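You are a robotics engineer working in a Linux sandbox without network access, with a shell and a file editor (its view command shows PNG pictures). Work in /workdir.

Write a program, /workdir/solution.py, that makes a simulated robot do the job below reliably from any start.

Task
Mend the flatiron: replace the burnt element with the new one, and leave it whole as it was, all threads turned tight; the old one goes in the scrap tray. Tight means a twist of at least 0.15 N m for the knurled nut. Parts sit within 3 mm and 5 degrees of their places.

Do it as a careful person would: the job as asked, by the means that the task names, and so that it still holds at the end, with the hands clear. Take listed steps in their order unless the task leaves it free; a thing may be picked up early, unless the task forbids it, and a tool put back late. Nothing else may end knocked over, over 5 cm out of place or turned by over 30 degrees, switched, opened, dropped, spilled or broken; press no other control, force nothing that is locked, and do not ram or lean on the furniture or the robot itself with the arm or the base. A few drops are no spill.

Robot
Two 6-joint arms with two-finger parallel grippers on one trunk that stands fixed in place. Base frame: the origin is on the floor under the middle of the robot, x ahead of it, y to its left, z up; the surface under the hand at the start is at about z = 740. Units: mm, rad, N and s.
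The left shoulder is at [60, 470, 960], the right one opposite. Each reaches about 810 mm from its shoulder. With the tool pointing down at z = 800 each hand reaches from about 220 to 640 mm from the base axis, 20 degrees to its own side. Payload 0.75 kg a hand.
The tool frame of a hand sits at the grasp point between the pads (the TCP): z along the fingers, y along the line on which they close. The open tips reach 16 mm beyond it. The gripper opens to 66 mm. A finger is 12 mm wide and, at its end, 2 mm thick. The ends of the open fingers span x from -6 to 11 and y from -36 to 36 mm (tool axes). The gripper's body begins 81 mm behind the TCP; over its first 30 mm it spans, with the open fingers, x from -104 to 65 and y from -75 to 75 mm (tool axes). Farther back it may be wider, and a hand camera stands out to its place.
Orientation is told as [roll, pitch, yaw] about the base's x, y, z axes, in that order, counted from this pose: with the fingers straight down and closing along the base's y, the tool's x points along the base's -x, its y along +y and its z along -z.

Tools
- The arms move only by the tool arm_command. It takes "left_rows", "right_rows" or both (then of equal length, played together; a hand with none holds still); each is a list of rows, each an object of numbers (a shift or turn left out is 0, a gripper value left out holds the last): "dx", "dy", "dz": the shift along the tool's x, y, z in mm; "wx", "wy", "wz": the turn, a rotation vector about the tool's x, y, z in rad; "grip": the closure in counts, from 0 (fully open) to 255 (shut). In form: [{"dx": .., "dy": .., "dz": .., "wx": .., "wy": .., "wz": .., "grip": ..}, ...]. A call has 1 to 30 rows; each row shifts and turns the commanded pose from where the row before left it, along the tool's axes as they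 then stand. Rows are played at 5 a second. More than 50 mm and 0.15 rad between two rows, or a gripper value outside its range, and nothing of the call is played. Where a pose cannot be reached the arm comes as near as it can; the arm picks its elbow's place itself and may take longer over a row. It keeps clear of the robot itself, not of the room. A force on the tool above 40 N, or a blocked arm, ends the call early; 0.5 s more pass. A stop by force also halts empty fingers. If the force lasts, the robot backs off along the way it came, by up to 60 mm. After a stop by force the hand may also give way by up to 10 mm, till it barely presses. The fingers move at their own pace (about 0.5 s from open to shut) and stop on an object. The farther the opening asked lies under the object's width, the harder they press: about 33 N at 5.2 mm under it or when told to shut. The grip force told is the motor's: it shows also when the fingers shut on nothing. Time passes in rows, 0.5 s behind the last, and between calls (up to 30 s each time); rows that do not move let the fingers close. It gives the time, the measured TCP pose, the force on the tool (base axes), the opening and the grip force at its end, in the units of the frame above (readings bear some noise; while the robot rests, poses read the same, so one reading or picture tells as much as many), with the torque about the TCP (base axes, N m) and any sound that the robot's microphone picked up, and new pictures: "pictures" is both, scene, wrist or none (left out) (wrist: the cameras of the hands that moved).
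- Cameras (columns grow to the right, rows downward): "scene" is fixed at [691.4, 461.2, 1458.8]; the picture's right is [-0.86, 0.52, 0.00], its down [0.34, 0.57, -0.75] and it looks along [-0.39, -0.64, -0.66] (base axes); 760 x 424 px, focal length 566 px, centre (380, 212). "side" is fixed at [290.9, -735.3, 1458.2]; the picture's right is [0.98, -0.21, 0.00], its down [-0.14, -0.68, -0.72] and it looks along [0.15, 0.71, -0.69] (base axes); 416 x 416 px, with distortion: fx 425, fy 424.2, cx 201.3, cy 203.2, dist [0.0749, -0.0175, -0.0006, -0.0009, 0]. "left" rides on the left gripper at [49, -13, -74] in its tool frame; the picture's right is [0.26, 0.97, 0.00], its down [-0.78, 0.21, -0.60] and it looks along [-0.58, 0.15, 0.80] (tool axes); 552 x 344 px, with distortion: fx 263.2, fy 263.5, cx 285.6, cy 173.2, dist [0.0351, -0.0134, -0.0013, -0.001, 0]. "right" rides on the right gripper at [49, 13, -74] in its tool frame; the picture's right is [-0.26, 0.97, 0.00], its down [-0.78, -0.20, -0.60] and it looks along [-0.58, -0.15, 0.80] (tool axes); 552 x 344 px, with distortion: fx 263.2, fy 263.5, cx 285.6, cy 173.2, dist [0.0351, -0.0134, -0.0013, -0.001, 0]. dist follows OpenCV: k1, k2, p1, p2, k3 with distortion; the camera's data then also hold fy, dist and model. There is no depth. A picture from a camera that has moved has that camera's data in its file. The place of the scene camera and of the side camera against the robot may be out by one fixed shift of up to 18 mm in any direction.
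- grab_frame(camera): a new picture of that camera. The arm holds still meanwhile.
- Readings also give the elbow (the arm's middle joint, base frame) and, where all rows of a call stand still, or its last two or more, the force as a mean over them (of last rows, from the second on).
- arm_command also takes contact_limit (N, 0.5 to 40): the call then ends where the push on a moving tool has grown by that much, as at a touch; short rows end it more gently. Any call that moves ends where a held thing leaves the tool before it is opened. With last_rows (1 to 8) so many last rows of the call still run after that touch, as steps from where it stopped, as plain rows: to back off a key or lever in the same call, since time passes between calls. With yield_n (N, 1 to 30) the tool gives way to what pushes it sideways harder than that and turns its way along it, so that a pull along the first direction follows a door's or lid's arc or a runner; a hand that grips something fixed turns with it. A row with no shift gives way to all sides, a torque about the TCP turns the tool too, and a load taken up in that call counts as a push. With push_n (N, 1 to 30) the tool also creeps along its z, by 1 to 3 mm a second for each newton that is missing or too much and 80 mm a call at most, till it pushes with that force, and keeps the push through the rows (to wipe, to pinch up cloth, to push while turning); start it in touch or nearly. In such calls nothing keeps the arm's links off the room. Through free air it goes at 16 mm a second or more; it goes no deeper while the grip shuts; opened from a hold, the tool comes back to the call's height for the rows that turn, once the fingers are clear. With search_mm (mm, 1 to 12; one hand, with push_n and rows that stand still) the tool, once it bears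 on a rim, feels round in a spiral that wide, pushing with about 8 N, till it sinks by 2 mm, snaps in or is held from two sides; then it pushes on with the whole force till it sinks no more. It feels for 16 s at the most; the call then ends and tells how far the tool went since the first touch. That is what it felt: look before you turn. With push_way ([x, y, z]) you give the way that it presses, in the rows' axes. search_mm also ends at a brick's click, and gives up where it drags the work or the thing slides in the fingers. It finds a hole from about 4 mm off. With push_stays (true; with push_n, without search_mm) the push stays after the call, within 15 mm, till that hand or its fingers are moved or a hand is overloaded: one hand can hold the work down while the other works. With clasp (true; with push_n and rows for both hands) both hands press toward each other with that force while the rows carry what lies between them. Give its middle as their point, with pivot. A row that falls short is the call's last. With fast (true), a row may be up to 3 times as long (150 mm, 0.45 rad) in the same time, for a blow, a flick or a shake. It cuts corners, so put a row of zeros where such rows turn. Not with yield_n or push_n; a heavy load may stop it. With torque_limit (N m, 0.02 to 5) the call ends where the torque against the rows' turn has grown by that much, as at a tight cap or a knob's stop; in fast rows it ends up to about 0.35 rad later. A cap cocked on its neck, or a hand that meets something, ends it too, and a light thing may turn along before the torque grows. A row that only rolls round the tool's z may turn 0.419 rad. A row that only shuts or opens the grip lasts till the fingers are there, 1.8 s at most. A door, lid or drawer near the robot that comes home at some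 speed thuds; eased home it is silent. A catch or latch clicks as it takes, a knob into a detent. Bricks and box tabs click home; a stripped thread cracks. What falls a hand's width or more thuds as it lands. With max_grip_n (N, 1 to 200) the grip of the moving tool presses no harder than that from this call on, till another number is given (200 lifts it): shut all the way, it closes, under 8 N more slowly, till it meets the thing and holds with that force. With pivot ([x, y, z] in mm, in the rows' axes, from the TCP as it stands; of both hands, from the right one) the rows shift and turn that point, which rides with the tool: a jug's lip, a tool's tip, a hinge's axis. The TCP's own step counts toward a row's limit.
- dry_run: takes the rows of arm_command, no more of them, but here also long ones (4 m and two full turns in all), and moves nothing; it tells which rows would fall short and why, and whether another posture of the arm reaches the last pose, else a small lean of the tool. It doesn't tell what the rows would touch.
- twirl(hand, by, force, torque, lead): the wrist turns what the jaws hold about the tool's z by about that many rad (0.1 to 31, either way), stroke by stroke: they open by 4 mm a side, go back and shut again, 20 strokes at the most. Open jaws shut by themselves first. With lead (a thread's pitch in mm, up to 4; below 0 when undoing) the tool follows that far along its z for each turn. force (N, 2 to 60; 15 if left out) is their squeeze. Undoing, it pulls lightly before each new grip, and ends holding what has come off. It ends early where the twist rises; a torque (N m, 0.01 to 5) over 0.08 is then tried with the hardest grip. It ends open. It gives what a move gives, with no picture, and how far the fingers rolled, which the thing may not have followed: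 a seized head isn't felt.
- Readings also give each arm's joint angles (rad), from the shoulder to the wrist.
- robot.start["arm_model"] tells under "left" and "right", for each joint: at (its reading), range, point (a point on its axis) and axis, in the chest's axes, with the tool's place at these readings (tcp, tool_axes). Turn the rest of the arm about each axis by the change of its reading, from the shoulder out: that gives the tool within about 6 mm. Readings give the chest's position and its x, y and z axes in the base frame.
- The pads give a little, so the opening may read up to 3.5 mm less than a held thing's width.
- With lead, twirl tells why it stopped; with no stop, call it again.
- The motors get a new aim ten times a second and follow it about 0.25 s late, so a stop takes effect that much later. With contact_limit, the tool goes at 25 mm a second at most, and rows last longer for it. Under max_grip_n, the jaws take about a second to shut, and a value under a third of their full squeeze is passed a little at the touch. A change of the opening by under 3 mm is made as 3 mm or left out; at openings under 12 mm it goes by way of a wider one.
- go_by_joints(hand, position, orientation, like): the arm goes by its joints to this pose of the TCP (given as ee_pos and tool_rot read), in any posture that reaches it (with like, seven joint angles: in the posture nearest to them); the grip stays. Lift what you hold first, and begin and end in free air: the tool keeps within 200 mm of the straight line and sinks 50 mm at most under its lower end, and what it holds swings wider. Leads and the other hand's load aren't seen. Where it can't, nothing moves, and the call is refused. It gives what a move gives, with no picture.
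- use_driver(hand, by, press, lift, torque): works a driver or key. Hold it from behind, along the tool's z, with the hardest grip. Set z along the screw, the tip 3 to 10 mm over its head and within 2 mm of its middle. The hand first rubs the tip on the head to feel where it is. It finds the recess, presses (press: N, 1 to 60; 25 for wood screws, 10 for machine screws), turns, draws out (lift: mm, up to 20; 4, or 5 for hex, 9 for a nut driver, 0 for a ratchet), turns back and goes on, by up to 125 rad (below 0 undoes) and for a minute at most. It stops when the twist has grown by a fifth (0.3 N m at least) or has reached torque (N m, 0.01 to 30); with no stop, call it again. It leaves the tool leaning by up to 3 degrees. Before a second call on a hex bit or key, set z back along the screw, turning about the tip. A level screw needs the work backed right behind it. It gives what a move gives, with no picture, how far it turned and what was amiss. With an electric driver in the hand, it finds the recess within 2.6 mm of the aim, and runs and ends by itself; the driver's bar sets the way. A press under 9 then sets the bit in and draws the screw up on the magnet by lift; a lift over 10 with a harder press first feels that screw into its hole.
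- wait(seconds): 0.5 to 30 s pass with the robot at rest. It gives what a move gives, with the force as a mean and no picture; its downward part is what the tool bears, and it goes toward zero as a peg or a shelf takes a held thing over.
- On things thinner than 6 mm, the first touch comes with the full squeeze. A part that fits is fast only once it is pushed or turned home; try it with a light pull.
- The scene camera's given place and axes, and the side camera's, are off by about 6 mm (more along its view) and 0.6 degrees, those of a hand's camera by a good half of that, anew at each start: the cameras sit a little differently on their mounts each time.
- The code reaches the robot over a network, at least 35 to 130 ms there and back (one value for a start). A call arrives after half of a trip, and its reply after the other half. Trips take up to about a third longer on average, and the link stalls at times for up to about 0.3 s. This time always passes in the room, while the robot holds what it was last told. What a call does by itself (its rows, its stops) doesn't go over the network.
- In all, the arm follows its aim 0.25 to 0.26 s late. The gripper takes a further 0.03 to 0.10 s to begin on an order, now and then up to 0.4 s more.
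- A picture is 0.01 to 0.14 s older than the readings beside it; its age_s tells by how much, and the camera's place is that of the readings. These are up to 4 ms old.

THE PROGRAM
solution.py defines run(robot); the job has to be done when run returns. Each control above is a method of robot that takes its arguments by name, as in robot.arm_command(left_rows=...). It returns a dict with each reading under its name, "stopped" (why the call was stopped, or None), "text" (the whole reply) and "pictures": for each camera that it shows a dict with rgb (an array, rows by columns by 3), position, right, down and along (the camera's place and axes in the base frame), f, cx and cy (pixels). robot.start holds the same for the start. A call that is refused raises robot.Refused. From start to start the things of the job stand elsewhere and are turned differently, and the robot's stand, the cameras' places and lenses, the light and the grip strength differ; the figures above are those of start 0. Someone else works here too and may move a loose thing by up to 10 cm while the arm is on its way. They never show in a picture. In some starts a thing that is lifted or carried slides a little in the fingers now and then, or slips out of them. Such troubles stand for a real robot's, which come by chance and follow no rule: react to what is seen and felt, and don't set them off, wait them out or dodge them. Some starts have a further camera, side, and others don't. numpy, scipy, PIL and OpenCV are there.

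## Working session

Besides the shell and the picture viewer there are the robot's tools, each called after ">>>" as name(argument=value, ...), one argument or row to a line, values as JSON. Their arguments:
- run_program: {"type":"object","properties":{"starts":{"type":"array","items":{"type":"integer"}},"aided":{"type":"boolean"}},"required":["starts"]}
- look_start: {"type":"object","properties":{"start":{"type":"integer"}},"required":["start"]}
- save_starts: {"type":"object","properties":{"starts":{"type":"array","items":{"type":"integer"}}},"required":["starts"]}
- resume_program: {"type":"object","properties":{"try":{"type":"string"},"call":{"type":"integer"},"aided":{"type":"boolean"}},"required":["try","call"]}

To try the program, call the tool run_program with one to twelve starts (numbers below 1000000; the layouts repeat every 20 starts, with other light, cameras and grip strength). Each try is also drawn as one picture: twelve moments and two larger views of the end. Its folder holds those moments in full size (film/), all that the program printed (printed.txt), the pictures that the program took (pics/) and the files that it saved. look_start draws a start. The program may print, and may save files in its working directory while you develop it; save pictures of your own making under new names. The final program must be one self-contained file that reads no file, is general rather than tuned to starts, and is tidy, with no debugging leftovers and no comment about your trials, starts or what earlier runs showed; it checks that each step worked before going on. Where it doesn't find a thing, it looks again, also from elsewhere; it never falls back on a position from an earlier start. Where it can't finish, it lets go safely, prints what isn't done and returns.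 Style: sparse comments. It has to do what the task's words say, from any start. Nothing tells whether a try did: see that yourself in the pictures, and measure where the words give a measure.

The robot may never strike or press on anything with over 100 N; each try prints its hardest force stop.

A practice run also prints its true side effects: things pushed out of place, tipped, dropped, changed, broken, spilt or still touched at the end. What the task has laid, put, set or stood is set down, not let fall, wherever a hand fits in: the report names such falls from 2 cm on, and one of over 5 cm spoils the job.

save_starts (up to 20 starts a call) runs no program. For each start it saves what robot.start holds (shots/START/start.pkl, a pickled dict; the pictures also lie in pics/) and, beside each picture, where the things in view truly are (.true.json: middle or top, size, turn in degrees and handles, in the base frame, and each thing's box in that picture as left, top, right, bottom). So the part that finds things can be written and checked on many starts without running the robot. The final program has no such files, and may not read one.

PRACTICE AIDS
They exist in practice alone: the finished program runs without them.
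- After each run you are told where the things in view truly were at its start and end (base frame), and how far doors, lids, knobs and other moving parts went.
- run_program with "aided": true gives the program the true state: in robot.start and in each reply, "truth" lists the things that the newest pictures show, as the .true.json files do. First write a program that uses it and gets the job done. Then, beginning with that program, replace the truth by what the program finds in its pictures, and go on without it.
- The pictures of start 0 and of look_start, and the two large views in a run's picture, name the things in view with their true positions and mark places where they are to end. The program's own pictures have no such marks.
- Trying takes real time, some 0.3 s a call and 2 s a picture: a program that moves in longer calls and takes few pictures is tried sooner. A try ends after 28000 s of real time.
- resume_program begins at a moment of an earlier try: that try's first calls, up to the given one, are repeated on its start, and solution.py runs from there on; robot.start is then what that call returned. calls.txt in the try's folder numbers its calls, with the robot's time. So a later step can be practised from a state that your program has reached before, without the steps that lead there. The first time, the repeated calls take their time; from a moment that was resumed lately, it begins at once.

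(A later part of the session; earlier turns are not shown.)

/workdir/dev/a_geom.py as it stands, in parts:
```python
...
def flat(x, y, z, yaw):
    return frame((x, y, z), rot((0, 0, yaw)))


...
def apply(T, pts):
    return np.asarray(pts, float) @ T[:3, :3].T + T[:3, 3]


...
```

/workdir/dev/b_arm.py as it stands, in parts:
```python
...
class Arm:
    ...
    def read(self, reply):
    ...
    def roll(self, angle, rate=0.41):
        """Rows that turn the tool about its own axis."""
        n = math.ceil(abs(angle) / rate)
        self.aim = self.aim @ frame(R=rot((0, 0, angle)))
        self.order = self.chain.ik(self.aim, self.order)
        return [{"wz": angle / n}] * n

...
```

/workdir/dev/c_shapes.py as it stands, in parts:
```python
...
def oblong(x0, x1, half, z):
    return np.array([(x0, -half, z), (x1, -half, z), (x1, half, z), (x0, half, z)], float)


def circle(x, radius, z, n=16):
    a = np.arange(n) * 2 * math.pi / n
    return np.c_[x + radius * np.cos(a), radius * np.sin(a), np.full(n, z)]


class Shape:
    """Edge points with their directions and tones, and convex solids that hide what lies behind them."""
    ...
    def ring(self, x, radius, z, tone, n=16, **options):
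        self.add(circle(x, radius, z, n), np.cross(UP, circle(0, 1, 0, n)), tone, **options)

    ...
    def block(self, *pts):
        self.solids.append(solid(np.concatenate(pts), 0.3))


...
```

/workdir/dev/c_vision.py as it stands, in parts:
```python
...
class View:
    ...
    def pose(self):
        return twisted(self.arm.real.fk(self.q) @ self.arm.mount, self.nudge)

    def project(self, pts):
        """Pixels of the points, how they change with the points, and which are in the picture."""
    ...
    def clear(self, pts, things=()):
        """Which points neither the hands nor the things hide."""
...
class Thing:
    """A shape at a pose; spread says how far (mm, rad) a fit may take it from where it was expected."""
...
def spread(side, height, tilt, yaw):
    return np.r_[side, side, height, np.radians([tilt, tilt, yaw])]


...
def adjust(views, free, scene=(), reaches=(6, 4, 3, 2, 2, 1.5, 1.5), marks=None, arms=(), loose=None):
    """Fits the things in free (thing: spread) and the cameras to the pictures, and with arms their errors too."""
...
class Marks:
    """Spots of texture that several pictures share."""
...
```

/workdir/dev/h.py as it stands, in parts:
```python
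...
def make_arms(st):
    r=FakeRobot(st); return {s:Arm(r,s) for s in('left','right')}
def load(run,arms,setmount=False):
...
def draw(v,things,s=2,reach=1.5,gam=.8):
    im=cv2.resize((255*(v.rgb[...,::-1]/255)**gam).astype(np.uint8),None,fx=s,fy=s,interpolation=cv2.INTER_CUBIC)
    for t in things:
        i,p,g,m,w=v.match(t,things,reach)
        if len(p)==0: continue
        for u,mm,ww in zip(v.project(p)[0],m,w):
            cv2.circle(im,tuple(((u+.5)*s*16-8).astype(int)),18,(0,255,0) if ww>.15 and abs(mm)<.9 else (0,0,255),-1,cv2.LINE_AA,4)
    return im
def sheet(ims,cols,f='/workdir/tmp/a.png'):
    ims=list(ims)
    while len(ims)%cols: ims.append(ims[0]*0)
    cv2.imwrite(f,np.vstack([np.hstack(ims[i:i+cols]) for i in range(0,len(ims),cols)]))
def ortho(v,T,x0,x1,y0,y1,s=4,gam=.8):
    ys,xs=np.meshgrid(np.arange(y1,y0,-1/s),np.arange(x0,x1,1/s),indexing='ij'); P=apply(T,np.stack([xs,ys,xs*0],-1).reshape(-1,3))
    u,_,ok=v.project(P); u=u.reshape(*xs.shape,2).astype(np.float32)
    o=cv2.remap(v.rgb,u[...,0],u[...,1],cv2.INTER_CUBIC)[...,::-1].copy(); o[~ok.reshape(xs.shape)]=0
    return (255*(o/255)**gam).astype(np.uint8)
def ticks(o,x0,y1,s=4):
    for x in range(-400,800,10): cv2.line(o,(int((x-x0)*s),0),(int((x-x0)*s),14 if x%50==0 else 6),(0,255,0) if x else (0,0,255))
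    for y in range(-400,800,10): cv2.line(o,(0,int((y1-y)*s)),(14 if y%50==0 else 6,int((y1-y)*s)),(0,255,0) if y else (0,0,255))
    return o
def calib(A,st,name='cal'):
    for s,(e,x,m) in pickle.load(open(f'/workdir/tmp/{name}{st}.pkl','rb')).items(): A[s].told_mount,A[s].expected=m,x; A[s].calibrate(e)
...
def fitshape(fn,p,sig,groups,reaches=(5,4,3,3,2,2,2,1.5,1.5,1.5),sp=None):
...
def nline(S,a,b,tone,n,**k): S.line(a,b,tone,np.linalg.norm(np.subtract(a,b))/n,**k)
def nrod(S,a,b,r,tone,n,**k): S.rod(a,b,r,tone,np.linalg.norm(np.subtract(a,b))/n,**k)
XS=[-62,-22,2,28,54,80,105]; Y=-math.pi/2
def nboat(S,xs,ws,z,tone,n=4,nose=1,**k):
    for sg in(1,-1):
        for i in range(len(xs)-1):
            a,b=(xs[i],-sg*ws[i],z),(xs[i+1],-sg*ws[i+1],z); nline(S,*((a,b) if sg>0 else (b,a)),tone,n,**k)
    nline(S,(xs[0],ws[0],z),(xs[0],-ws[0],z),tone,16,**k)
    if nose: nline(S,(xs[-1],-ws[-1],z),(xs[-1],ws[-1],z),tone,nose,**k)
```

View /workdir/tmp/a.png

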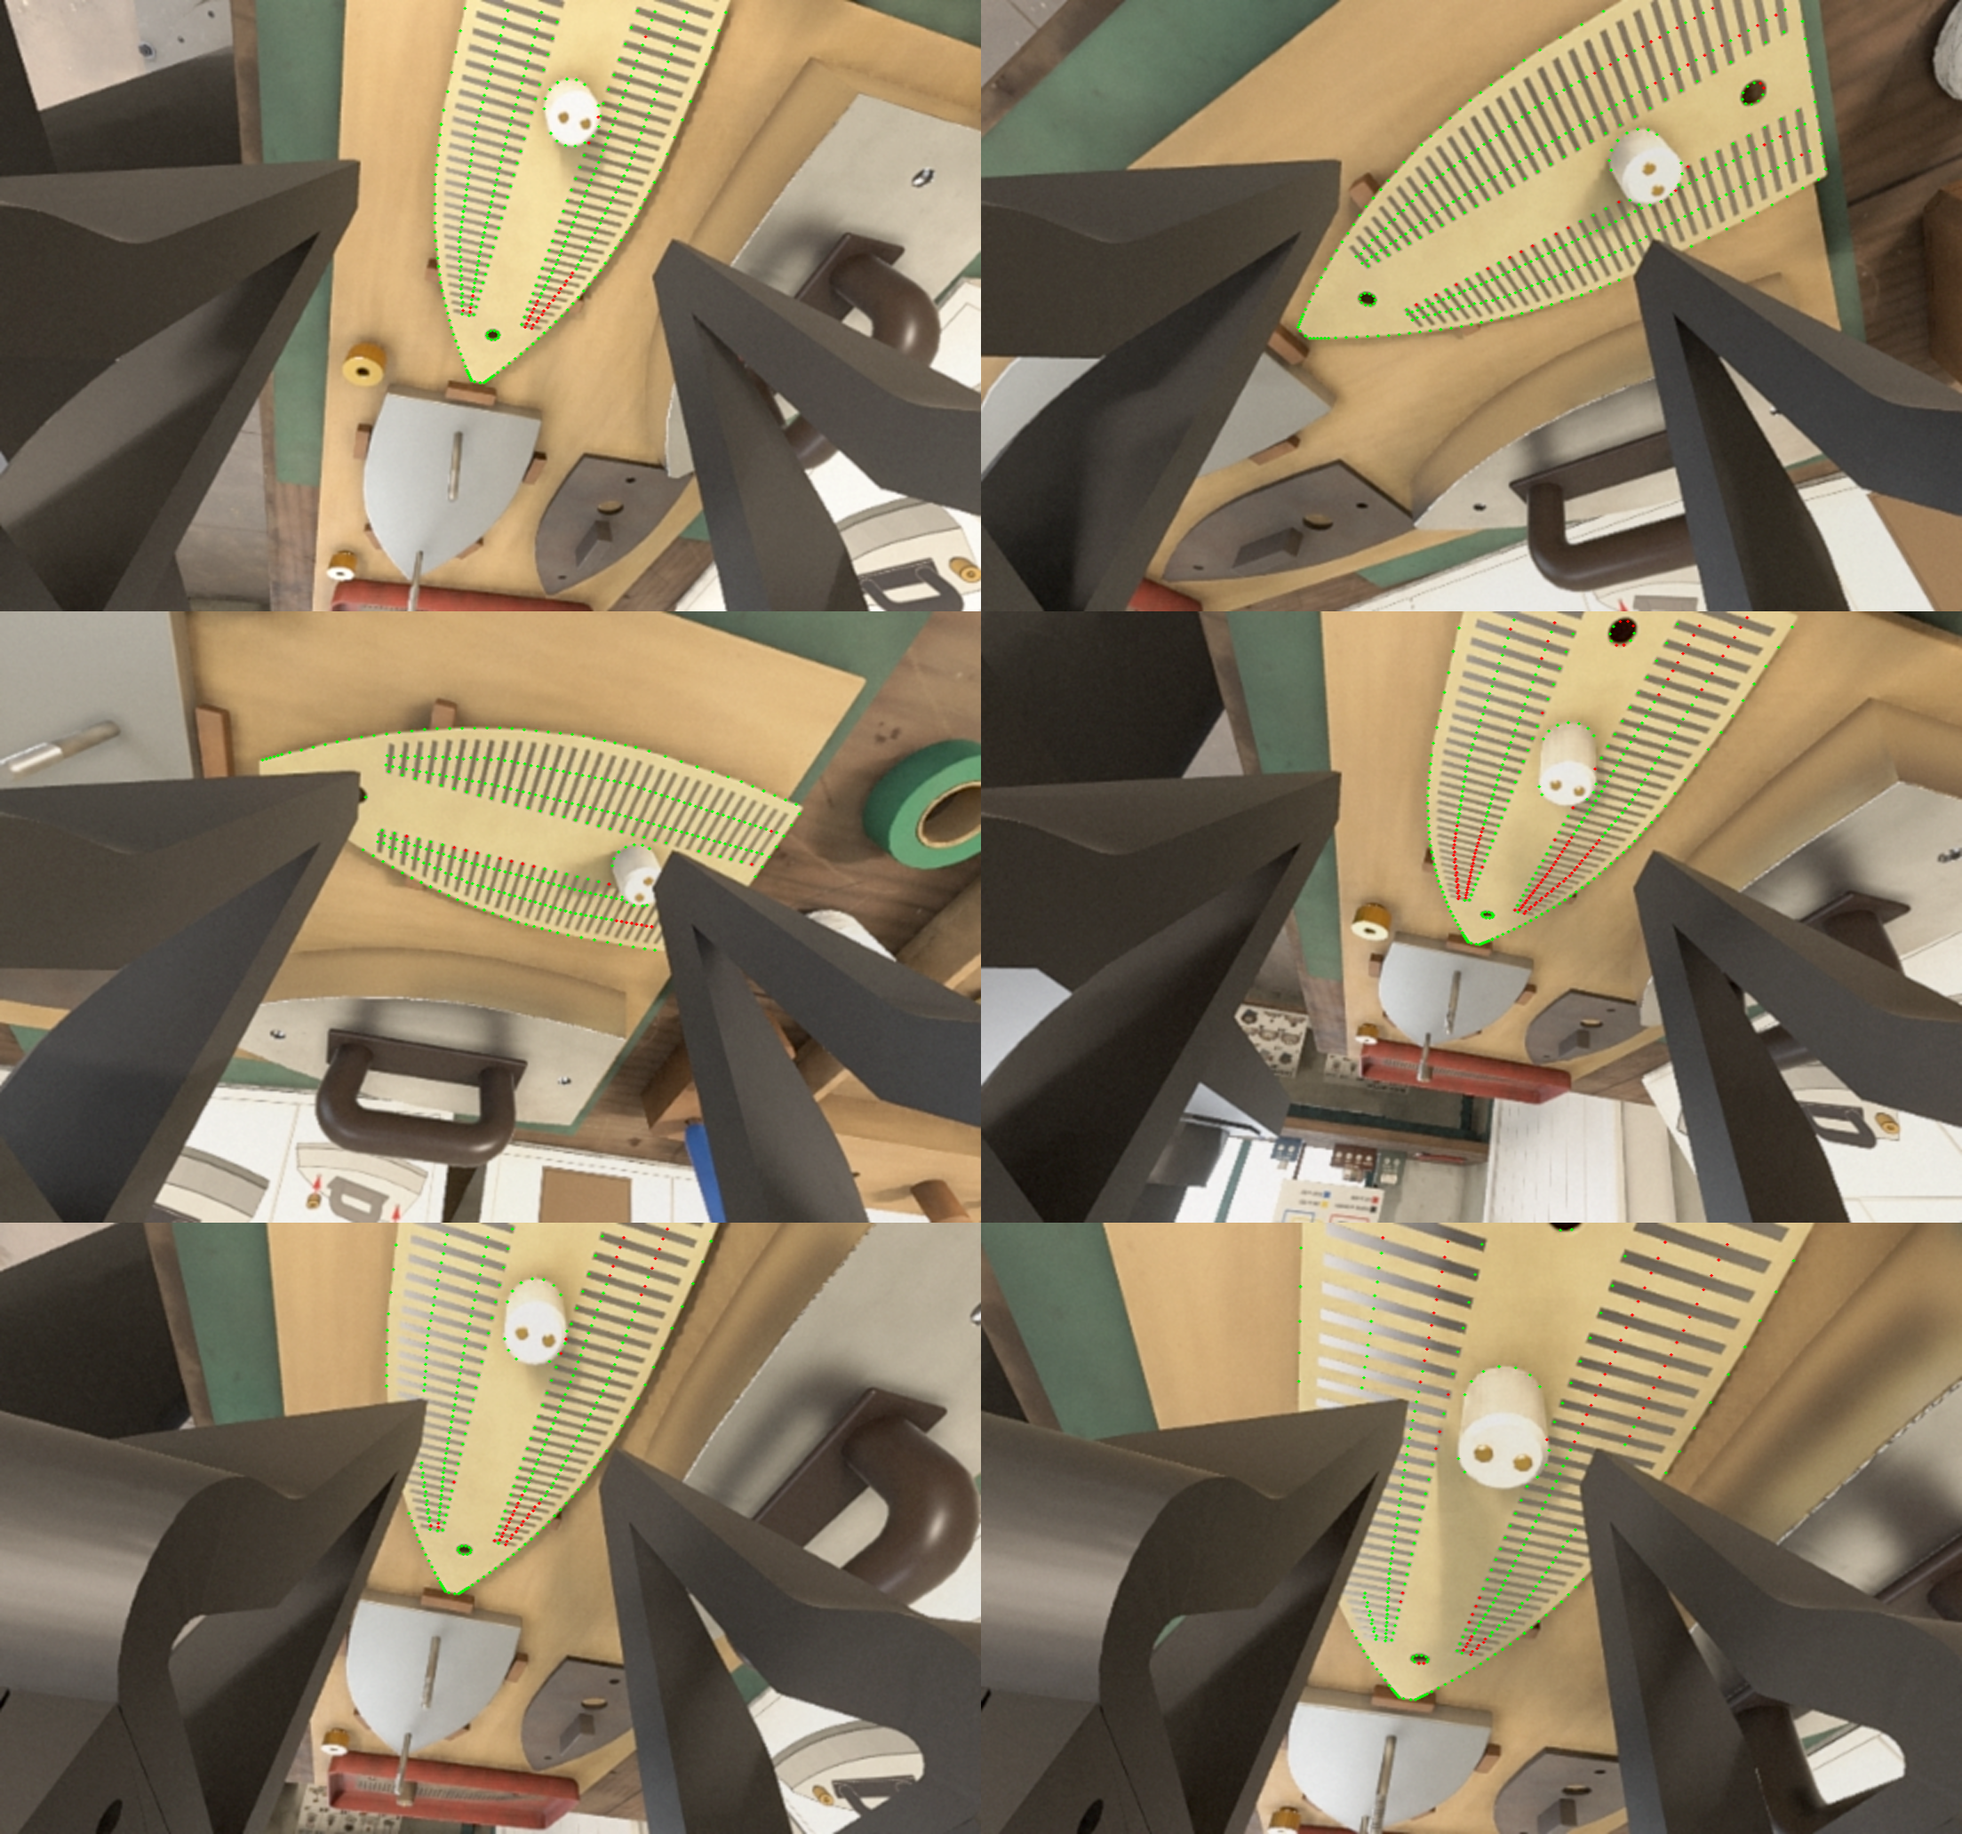

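```bash
cd /workdir && cat > tmp/p4.py <<'E'
exec(open('/workdir/dev/h.py').read())
A=make_arms(1); V=load('014_start1',A); V2=load('012_start1',A); V1=load('011_start1',A); V3=load('013_start1',A); V0=load('003_start1',A); calib(A,1)
def plate(p):
    S=Shape(); nboat(S,np.r_[p[0],XS,p[1]],p[2:11],6,DARK,6,2,wall=6)
    S.ring(77.4,p[11],6,DARK,10,limit=3); S.ring(-77.4,p[11],6,DARK,10,limit=3)
    S.ring(p[12],p[13],6,ANY,16,limit=3); S.block(box((-22,26),(-5.5,5.5),(6,21)))
    c=oblong(p[14],p[15],p[16],p[17])
    for a,b,n in zip(c,np.roll(c,-1,0),(12,4,12,4)): nline(S,a,b,ANY,n,limit=2)
    return S
t=Thing('p',None,flat(491,-52,752,Y+.02)); vs=[V[0],V[6],V[7],V[1],V[14],V[15],V[19],V[16]]
t0=Thing('p',None,flat(359.5,-24.5,764,Y)); vs0=V2[5:19]
p=fitshape(plate,[-95,115,41,44.5,45.8,44.4,40,32.5,22,9,3.5,3.5,-39,9.7,-22,26,5.5,21],np.r_[1,1,[2]*9,1,1,1,2,2,1,1],[(vs,t,[]),(vs0,t0,[])],sp=spread(3,.3,.2,1))
ims=[draw(v,[t],1.3) for v in vs[:3]]+[draw(v,[t0],1.3) for v in vs0[:3]]
def cover(p):
    S=Shape(); nboat(S,np.r_[p[0],XS,p[1]],p[2:11],p[18],COOL,6,1)
    S.ring(77.4,p[11],32,DARK,10,limit=3); S.ring(-77.4,p[11],32,DARK,10,limit=3)
    c=oblong(p[12],p[13],p[14],35)
    for a,b,n in zip(c,np.roll(c,-1,0),(20,8,20,8)): nline(S,a,b,DARK,n,wall=3)
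    nrod(S,(-26,0,p[15]),(26,0,p[15]),p[16],DARK,12)
    S.block(box((-48,50),(-6.5,6.5),(67,81))); S.block(circle(-42,9,35),circle(-42,9,70)); S.block(circle(44,9,35),circle(44,9,70))
    for x in (-p[17],p[19]): nrod(S,(x,0,44),(x,0,60),p[16],DARK,4)
    return S
t=Thing('c',None,flat(474,215.5,752,Y)); vs=[V[26],V[27],V[24],V[22]]
t0=Thing('c',None,flat(360,-24.5,762,Y)); vs0=[v for v in V0 if v.project(np.array([[360,-30,794.]]))[2][0] and np.linalg.norm(v.pose[:3,3]-[360,-30,794])<300]; print(len(vs0))
p=fitshape(cover,[-95,119,42,45.5,47,45.5,41,33.5,23,10,2,3.3,-52,53,13,74,9,42,31.5,44],np.r_[2,2,[2]*9,1,2,2,2,2,1,2,1,2],[(vs,t,[]),(vs0,t0,[])],reaches=(8,6,5,4,3,3,2,2,2,1.5,1.5),sp=spread(3,.3,.2,1))
sheet(ims+[draw(v,[t],1.3) for v in vs[:3]]+[draw(v,[t0],1.3) for v in vs0[::5][:6]],3)
E
python3 tmp/p4.py
```

```text
p [-93.63 114.31  40.76  44.09  45.48  43.98  39.47  31.95  21.45   8.3    2.78   3.63 -39.12  10.07 -22.5   27.14   5.75  21.1 ] 
 sd [0.12 0.2  0.1  0.07 0.06 0.06 0.07 0.08 0.09 0.1  0.18 0.05 0.11 0.05 0.13 0.13 0.03 0.09] med 0.22428075891655613
  pose [491.   -51.76 750.03  -0.86  -0.11 -89.56]
  pose [360.32 -23.49 762.63  -0.43   0.09 -89.02]
26
p [-95.16 120.01  42.98  46.68  48.16  46.77  42.33  35.07  24.83  11.88   3.04   3.58 -50.4   52.9   13.64  75.26   8.55  38.94  30.96  45.66] 
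 sd [0.17 0.26 0.11 0.08 0.07 0.07 0.08 0.09 0.11 0.12 0.16 0.12 0.18 0.17 0.04 0.18 0.03 0.37 0.15 0.28] med 0.17614977964872328
  pose [474.69 216.11 751.7   -0.12   0.04 -90.11]
  pose [360.91 -23.31 761.85  -0.16  -0.05 -90.02]
```

View /workdir/tmp/a.png

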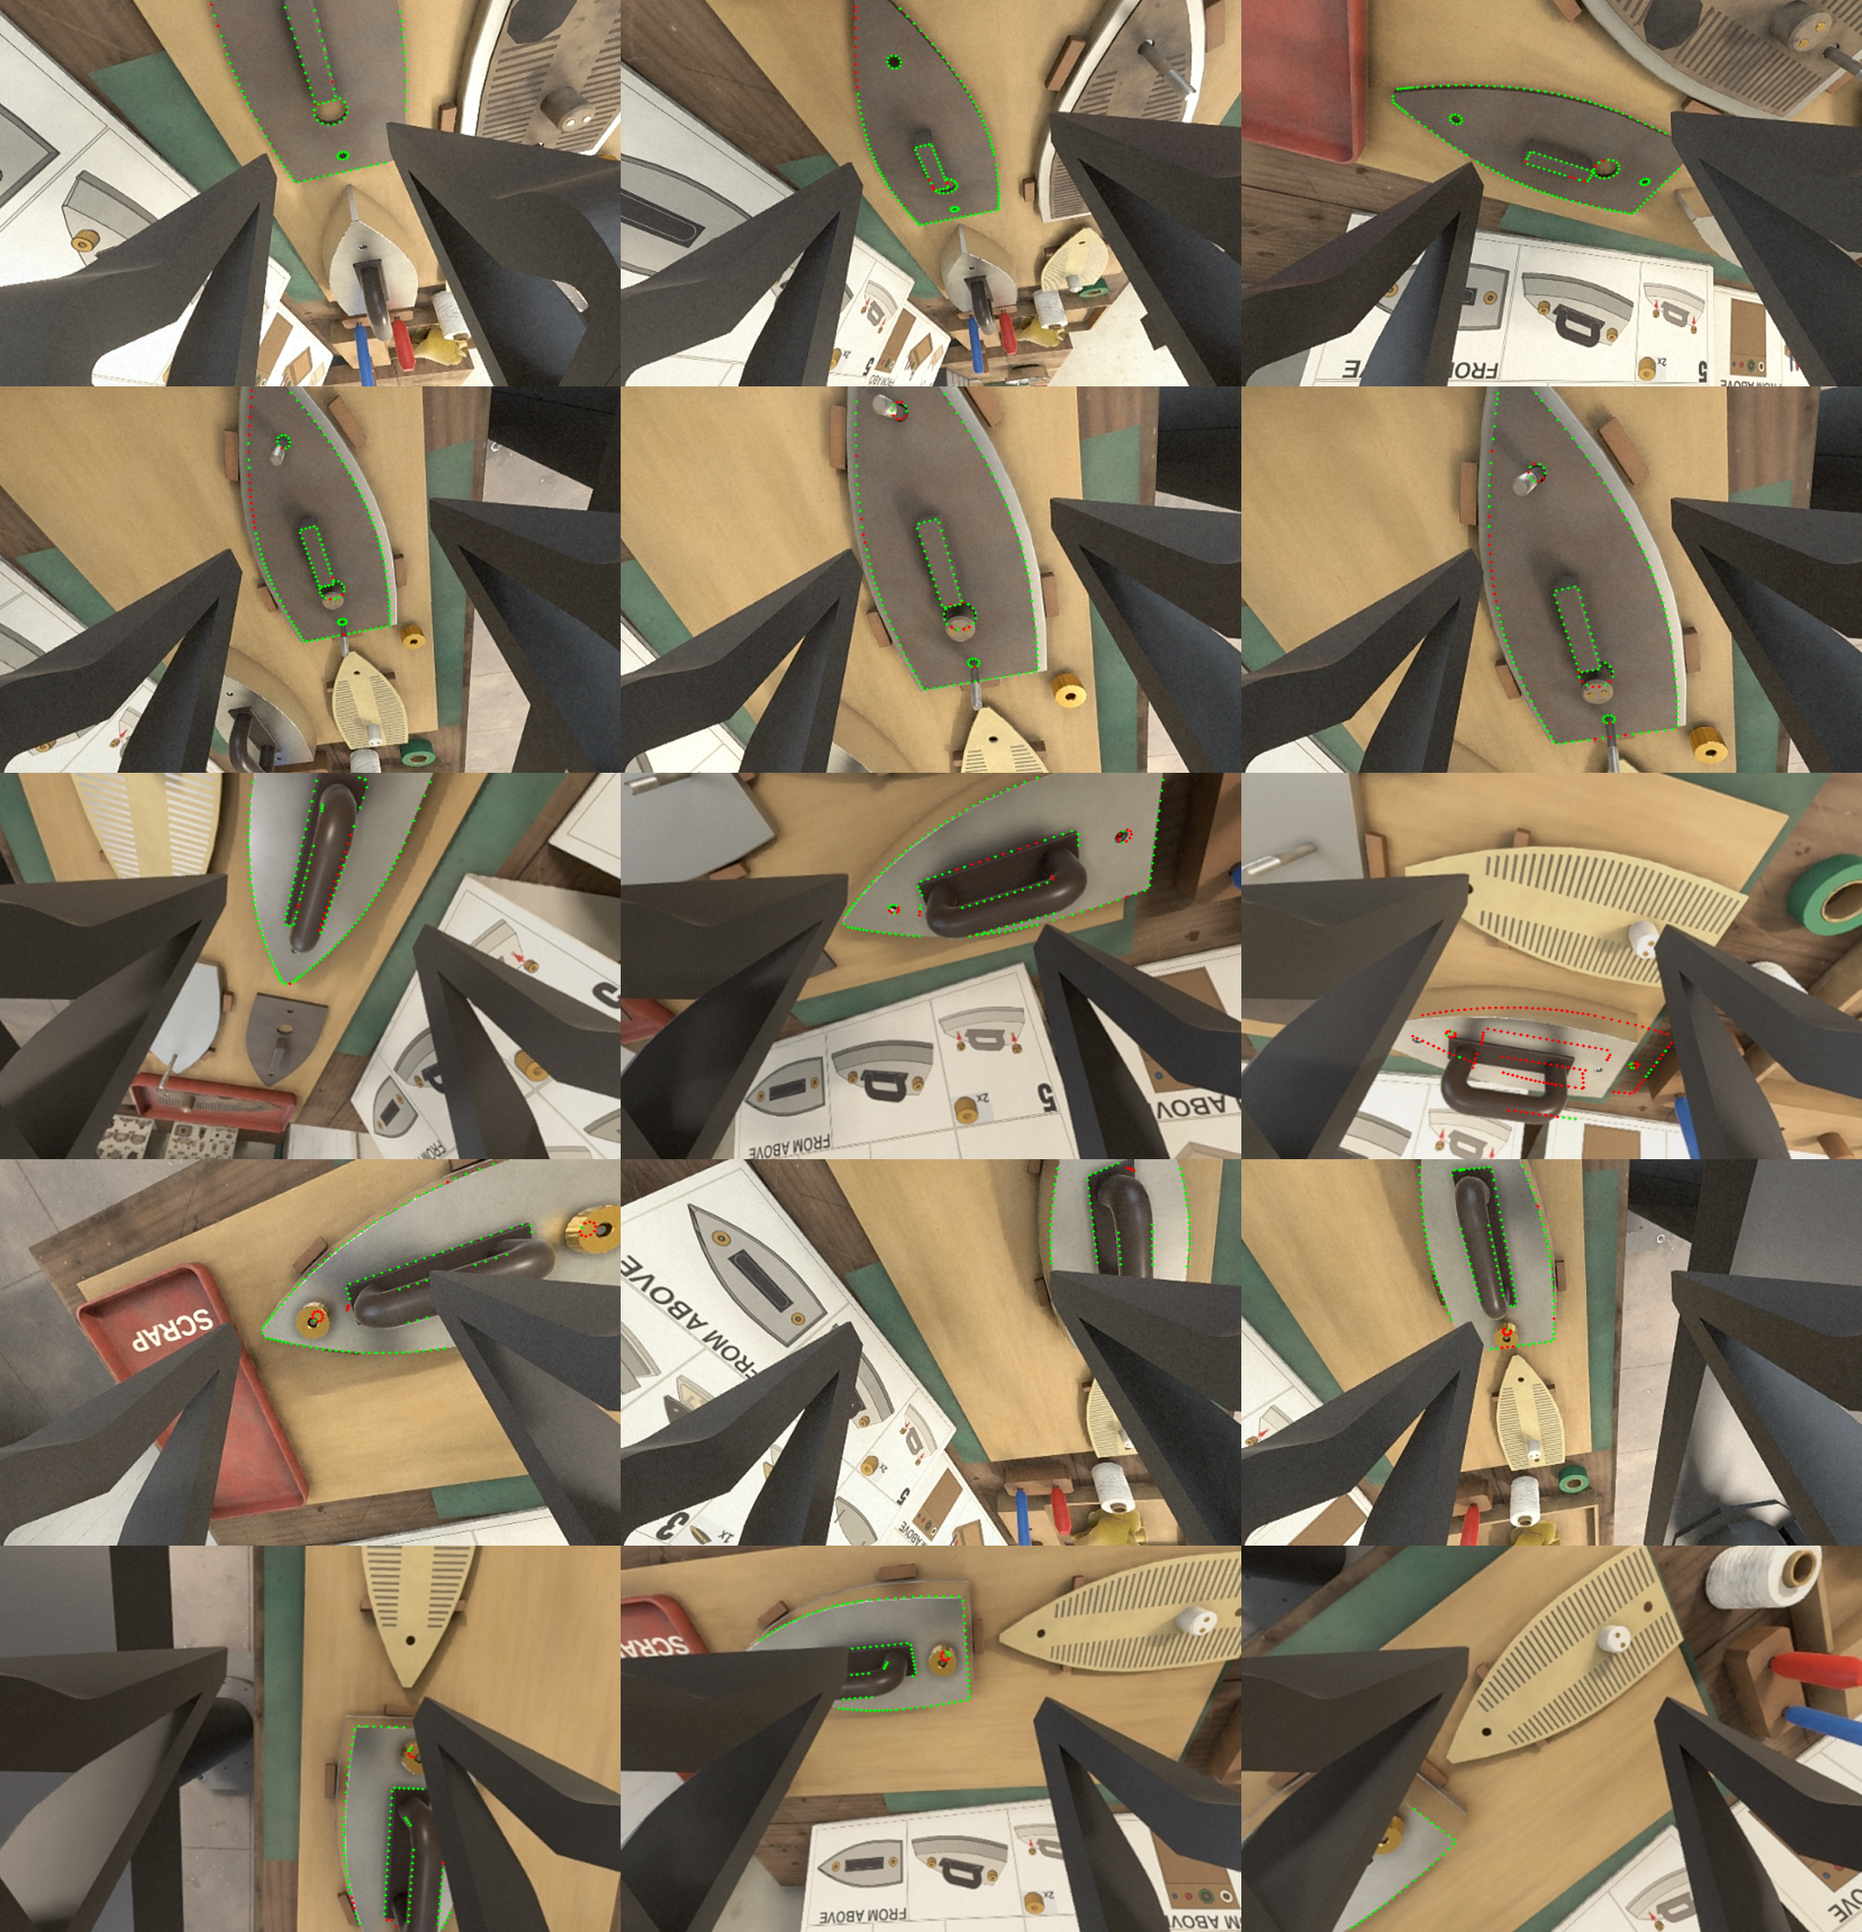

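```bash
cd /workdir && cat > tmp/p5.py <<'E'
exec(open('/workdir/dev/h.py').read())
A=make_arms(1); V=load('014_start1',A); V2=load('012_start1',A); V0=load('003_start1',A); calib(A,1)
low=V[1:8]+V[12:28]+V2[5:19]
print([int(v.pose[2,3]) for v in V0[::3]])
W=V0[::2]+low
M=Marks(W)
# keep only marks off the things that were moved
P=M.points; mov=(P[:,2]>756)&(P[:,0]>280)&(P[:,0]<570)&(abs(P[:,1])<330)
k=~mov[M.point]; M.view,M.point,M.uv=M.view[k],M.point[k],M.uv[k]
adjust(W,{},reaches=(6,4,3,2,1.5,1.5),marks=M,loose={v:spread(2,2,.5,.5) for v in low}); print(M.error)
for i,v in enumerate(W):
    if v in low:
        T=v.pose; n=v.nudge; p=T[:3,3]+T[:3,2]*150
        print(v.arm.side[0],v.tag,(M.view==i).sum(),T[:3,3].round(),n*[1,1,1,57,57,57],n[:3]+np.cross(n[3:],T[:3,2]*150))
E
python3 tmp/p5.py
```

```text
[1017, 1038, 1054, 1014, 984, 1036, 1071, 1005, 1012, 1001, 1017, 1043, 971, 1074, 1036, 1046, 1045, 1006, 1036, 1038, 1043, 1039, 1009, 1062, 1000, 1051, 1005, 1070, 982, 990]
0.29654386500500945
r burnt 53 [ 333. -135.  958.] [ 0.9  -0.57  0.37 -0.08  0.16  0.04] [ 0.5  -0.71  0.19]
r burnt 18 [ 341. -111.  905.] [ 0.76 -0.44  0.26 -0.1  -0.01  0.06] [ 0.73 -0.65  0.15]
r burnt 18 [339. -33. 899.] [-1.36 -0.07 -2.39 -0.07 -0.56 -0.12] [ 0.07 -0.28 -2.25]
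r burnt 23 [284. -80. 930.] [ 0.2  -0.    0.36 -0.25  0.01  0.09] [ 0.1  -0.42  0.13]
r burnt 95 [222. -52. 907.] [-0.36 -0.    0.93 -0.05  0.11 -0.01] [-0.53 -0.1   0.69]
r burnt 44 [ 458. -213.  912.] [ 0.33 -0.79  0.32 -0.02 -0.04  0.04] [ 0.3  -0.82  0.29]
r burnt 138 [ 366. -124.  929.] [-0.36 -0.41  0.42  0.01  0.01 -0.05] [-0.33 -0.48  0.41]
r sole 37 [ 392. -342.  950.] [ 0.7  -0.28  0.35  0.17  0.17 -0.11] [0.51 0.03 0.54]
r sole 63 [ 320. -265.  951.] [ 0.45 -0.43  0.78  0.12  0.12  0.09] [ 0.15 -0.04  0.64]
r sole 38 [ 332. -135.  957.] [ 1.48 -1.25  0.33  0.05  0.19  0.05] [ 0.99 -1.13  0.32]
r sole 27 [ 348. -135.  890.] [ 0.52 -0.55  0.25  0.02  0.   -0.01] [ 0.53 -0.51  0.28]
r sole 30 [ 304. -141.  856.] [-1.23 -1.33 -0.92  0.06 -0.22  0.15] [-1.08 -0.98 -0.47]
r sole 2 [ 348. -188.  836.] [ 0.04 -0.34  0.1   0.06 -0.07 -0.14] [ 0.43 -0.36  0.27]
r sole 21 [283. -80. 929.] [ 0.19 -0.54 -0.84  0.12 -0.11 -0.  ] [ 0.41 -0.28 -0.6 ]
r sole 93 [221. -52. 904.] [-0.42 -0.58  1.27 -0.06  0.1  -0.01] [-0.57 -0.7   1.05]
l new 38 [322.  78. 957.] [-1.06 -0.57  0.03  0.07 -0.08  0.13] [-0.69 -0.39 -0.05]
l new 18 [342. 101. 888.] [-0.41  0.13  0.16 -0.11 -0.02  0.01] [-0.34 -0.1   0.33]
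l new 57 [327. 292. 951.] [ 0.88 -0.08  0.59  0.05  0.16 -0.05] [0.47 0.01 0.45]
l new 46 [288. 238. 922.] [ 0.28 -0.56  0.47  0.18  0.03  0.01] [ 0.22 -0.18  0.28]
l new 87 [277. 175. 940.] [ 0.56 -0.56  0.64  0.11  0.09  0.05] [ 0.34 -0.25  0.54]
l new 23 [324. 353. 901.] [ 0.77 -0.64  0.97  0.51  0.19  0.29] [ 1.15  0.18 -0.22]
l new 29 [461. 294. 975.] [ 0.83  0.1   0.13  0.03  0.09 -0.04] [0.58 0.15 0.03]
l new 106 [381. 214. 975.] [ 0.34  0.38  0.5  -0.05  0.08 -0.02] [0.18 0.26 0.41]
r plate 49 [ 331. -135.  960.] [ 0.14 -0.44  0.17  0.03  0.03 -0.03] [ 0.14 -0.38  0.21]
r plate 27 [337. -82. 929.] [-0.26 -0.31  0.3  -0.29 -0.11 -0.13] [ 0.14 -1.05  0.04]
r plate 18 [ 341. -109.  905.] [ 0.01 -0.32  0.16 -0.15  0.05 -0.06] [-0.06 -0.7  -0.02]
r plate 16 [342. -22. 907.] [ 0.37 -1.36 -1.    0.03 -0.01 -0.13] [ 0.53 -1.34 -0.97]
r plate 8 [283. -79. 935.] [ 0.36 -0.32  0.38 -0.19  0.05  0.15] [ 0.13 -0.51  0.16]
r plate 61 [274. -11. 933.] [-0.1   0.3  -0.92 -0.33  0.01  0.04] [-0.1  -0.35 -0.79]
r plate 75 [327. -12. 951.] [-1.39 -1.25 -0.11 -0.1  -0.14  0.23] [-0.95 -1.29  0.05]
r plate 86 [219. -51. 913.] [-0.2  -0.66  0.88 -0.11  0.04  0.06] [-0.28 -0.71  0.77]
r plate 0 [ 406. -111.  935.] [0. 0. 0. 0. 0. 0.] [0. 0. 0.]
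r plate 40 [ 332. -186.  893.] [ 0.18 -0.1  -0.75  0.24  0.09 -0.11] [ 0.3   0.18 -0.25]
l plate 37 [326.  61. 965.] [-0.38  1.93 -0.57 -0.2  -0.03  0.16] [-0.09  1.59 -0.27]
l plate 12 [338.  53. 913.] [ 0.41 -2.18 -0.94 -0.03 -0.33 -0.45] [ 0.71 -2.44 -0.77]
l plate 18 [282.   1. 934.] [-0.81  0.21  0.05  0.06 -0.06  0.01] [-0.67  0.35  0.08]
l plate 10 [327. 113. 901.] [-0.66  0.46 -0.83  0.04  0.21  0.41] [-0.02  0.7  -1.02]
```

```bash
cd /workdir && cat > tmp/p4.py <<'E'
exec(open('/workdir/dev/h.py').read())
A=make_arms(1); V=load('014_start1',A); V1=load('011_start1',A); V0=load('003_start1',A); calib(A,1)
def near(p,d=300,vs=V0): return [v for v in vs if v.project(np.array([p],float))[2][0] and v.clear(np.array([p],float))[0] and np.linalg.norm(v.pose[:3,3]-p)<d]
def nut(p):
    S=Shape(); S.ring(0,p[0],16,WARM,20,wall=16); S.ring(0,p[1],p[2],DARK,10,limit=3); return S
G=[(near((360,y,802)),Thing('n',None,flat(360.9,y,794,0)),[]) for y in(-102,53)]
G+=[(near((x,y,760),230,V[1:8]+V[12:28]),Thing('n',None,flat(x,y,752,0)),[]) for x,y in((300,-142),(297,98))]
p=fitshape(nut,[11,3.5,16],[1,1,.1],G,sp=spread(3,.5,.01,.01))
ims=[]
def crop(v,t,s=5):
    u=v.project(apply(t.pose,[[0,0,8]]))[0][0]; im=np.pad(draw(v,[t],s),((150,150),(150,150),(0,0))); x,y=(u*s).astype(int); return im[y:y+300,x:x+300]
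for vs,t,_ in G: ims+=[crop(v,t) for v in vs[:6]]
sheet(ims,6)
a=cv2.imread('tmp/a.png')
T=flat(420,-243,774,0); o=[ticks(ortho(v,T,-150,150,-85,85,3),-150,85,3) for v in near((420,-243,770),300)[2:10:2]]
cv2.imwrite('tmp/a.png',np.vstack([a,np.hstack(o[:2]),np.hstack(o[2:4])]))
E
python3 tmp/p4.py
```

```text
p [10.55  3.16 15.67] 
 sd [0.03 0.03 0.08] med 0.40833098857458594
  pose [ 360.98 -101.51  792.95    0.      0.      0.  ]
  pose [360.74  52.26 793.72  -0.     0.    -0.  ]
  pose [ 300.21 -140.96  752.01   -0.     -0.      0.  ]
  pose [298.45  98.26 751.61  -0.     0.    -0.  ]
```

View /workdir/tmp/a.png

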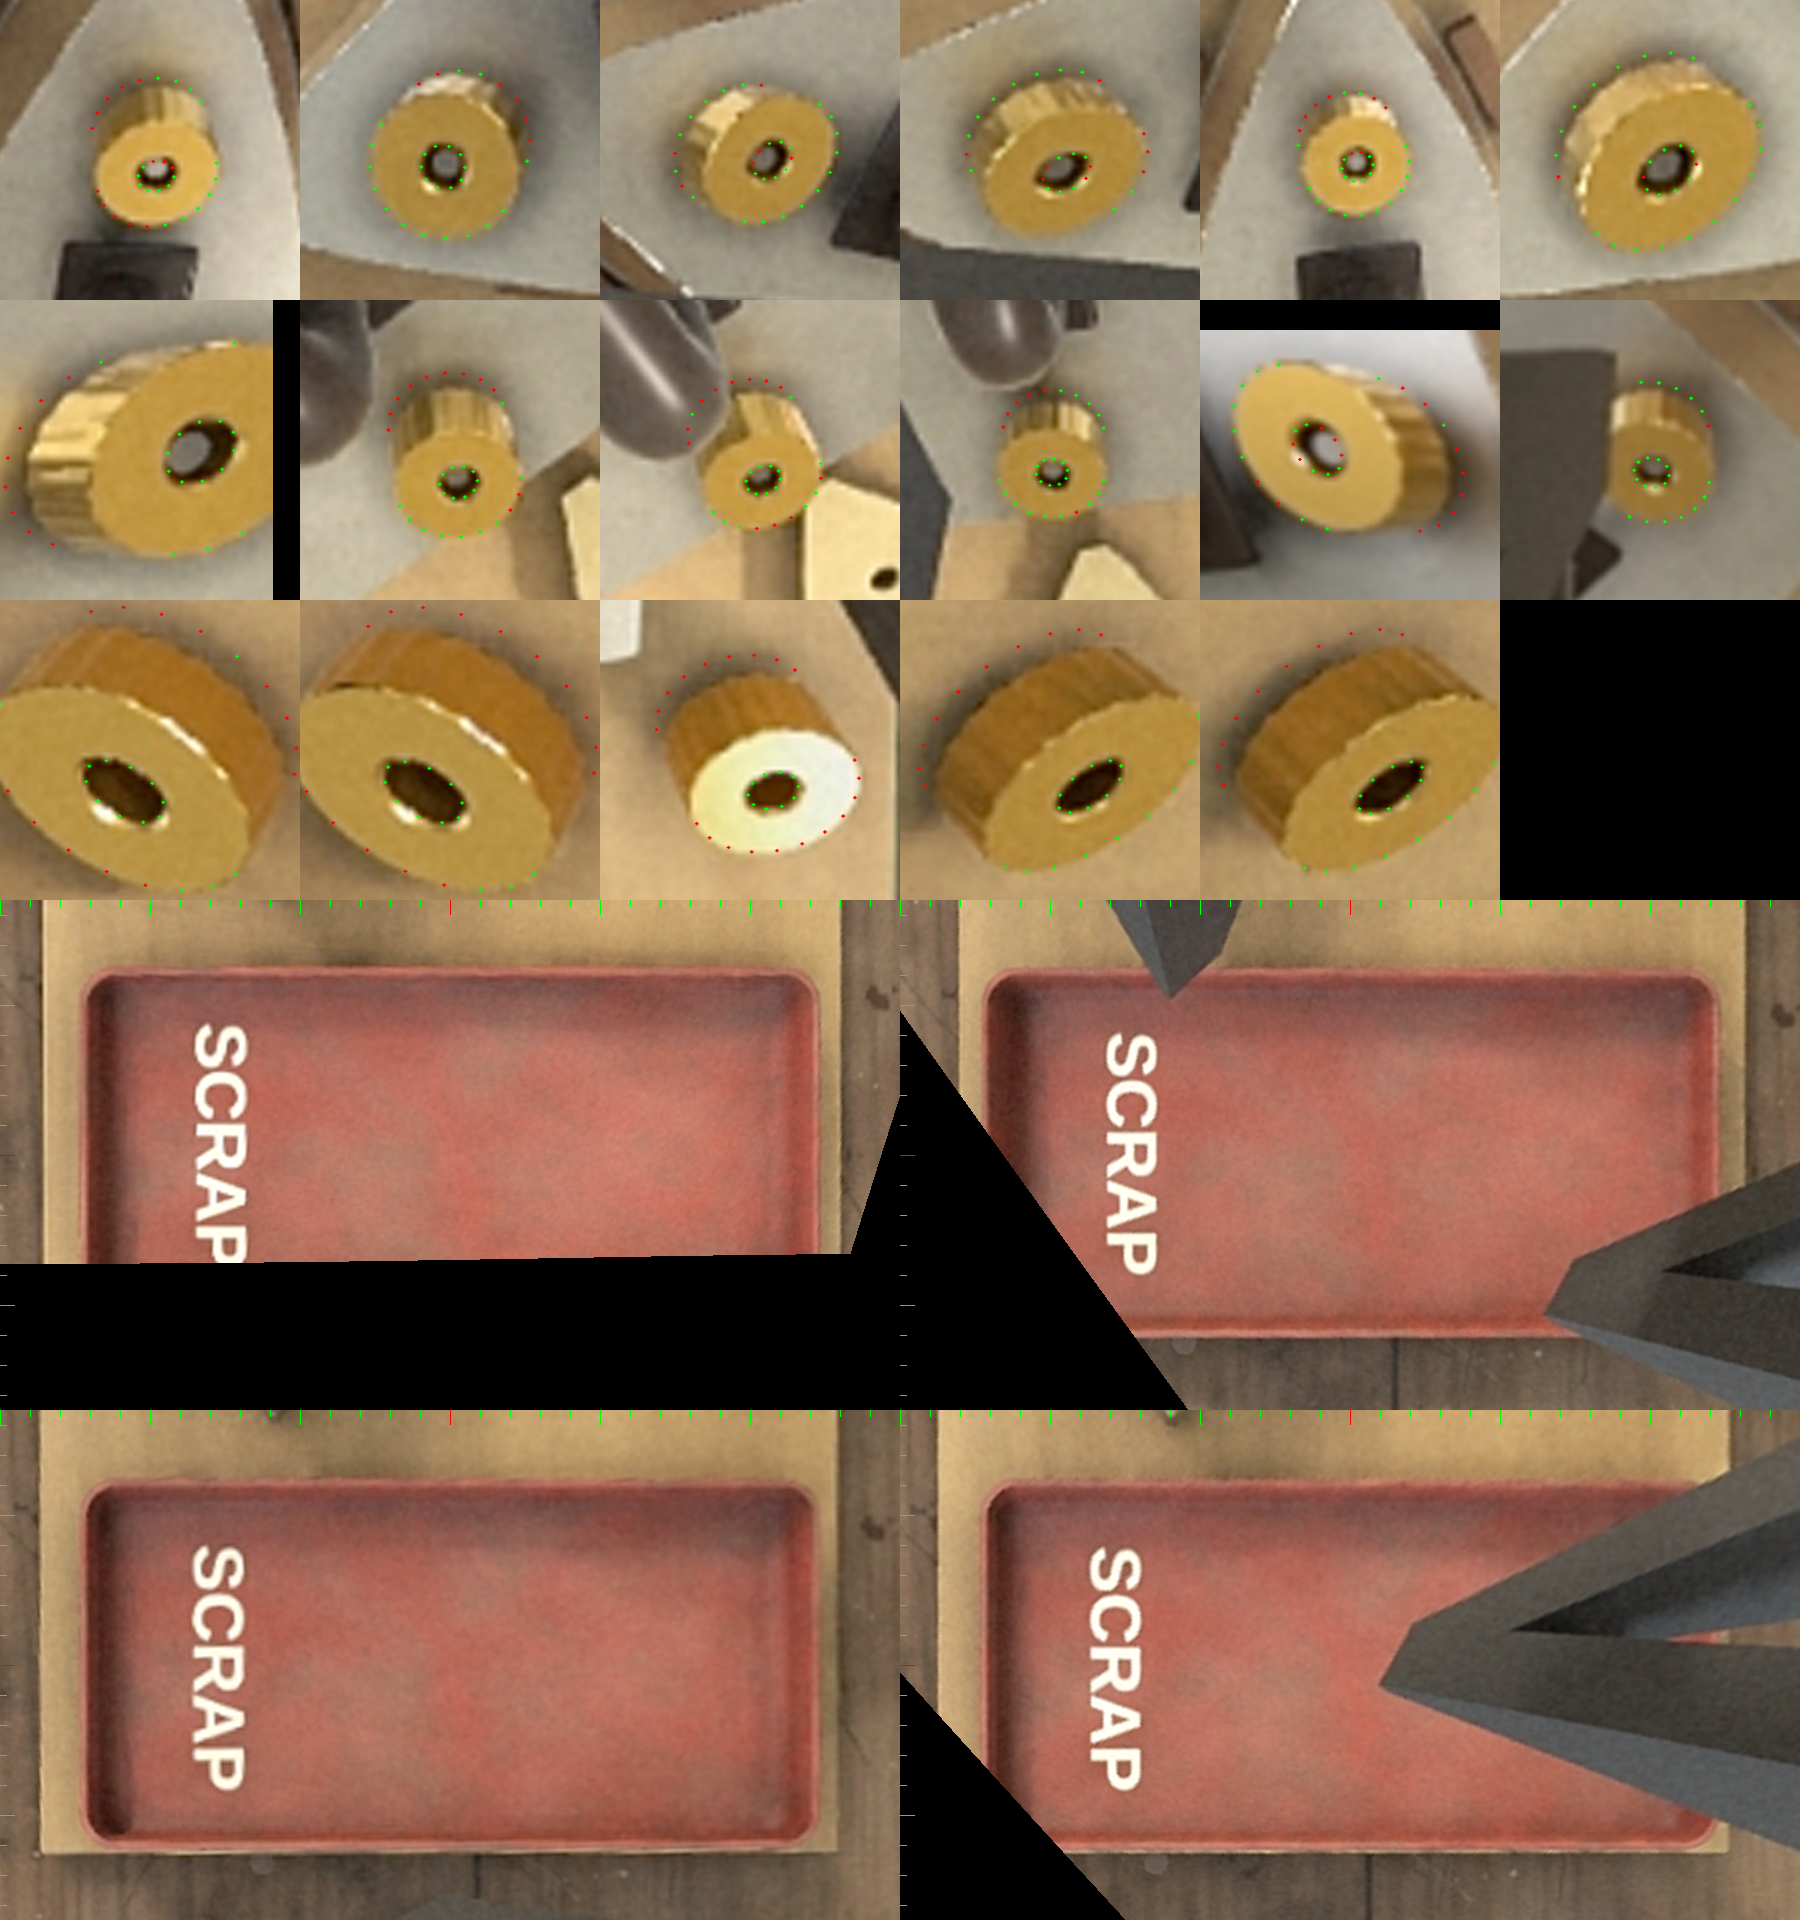

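```bash
cd /workdir && sed -i 's/S.ring(0,p\[0\],16,WARM,20,wall=16)/S.ring(0,p[0],15.7,WARM,20,wall=11.5)/' tmp/p4.py && python3 tmp/p4.py && python3 - <<'E'
import cv2
a=cv2.imread('/workdir/tmp/a.png'); cv2.imwrite('/workdir/tmp/a.png',a[:900])
E
```

```text
p [10.94  3.26 15.78] 
 sd [0.03 0.03 0.07] med 0.3250977615781124
  pose [ 361.01 -101.62  791.96    0.      0.      0.  ]
  pose [360.78  52.52 792.7   -0.     0.    -0.  ]
  pose [ 300.3  -141.22  751.9    -0.     -0.      0.  ]
  pose [298.49  98.31 751.56  -0.     0.    -0.  ]
```

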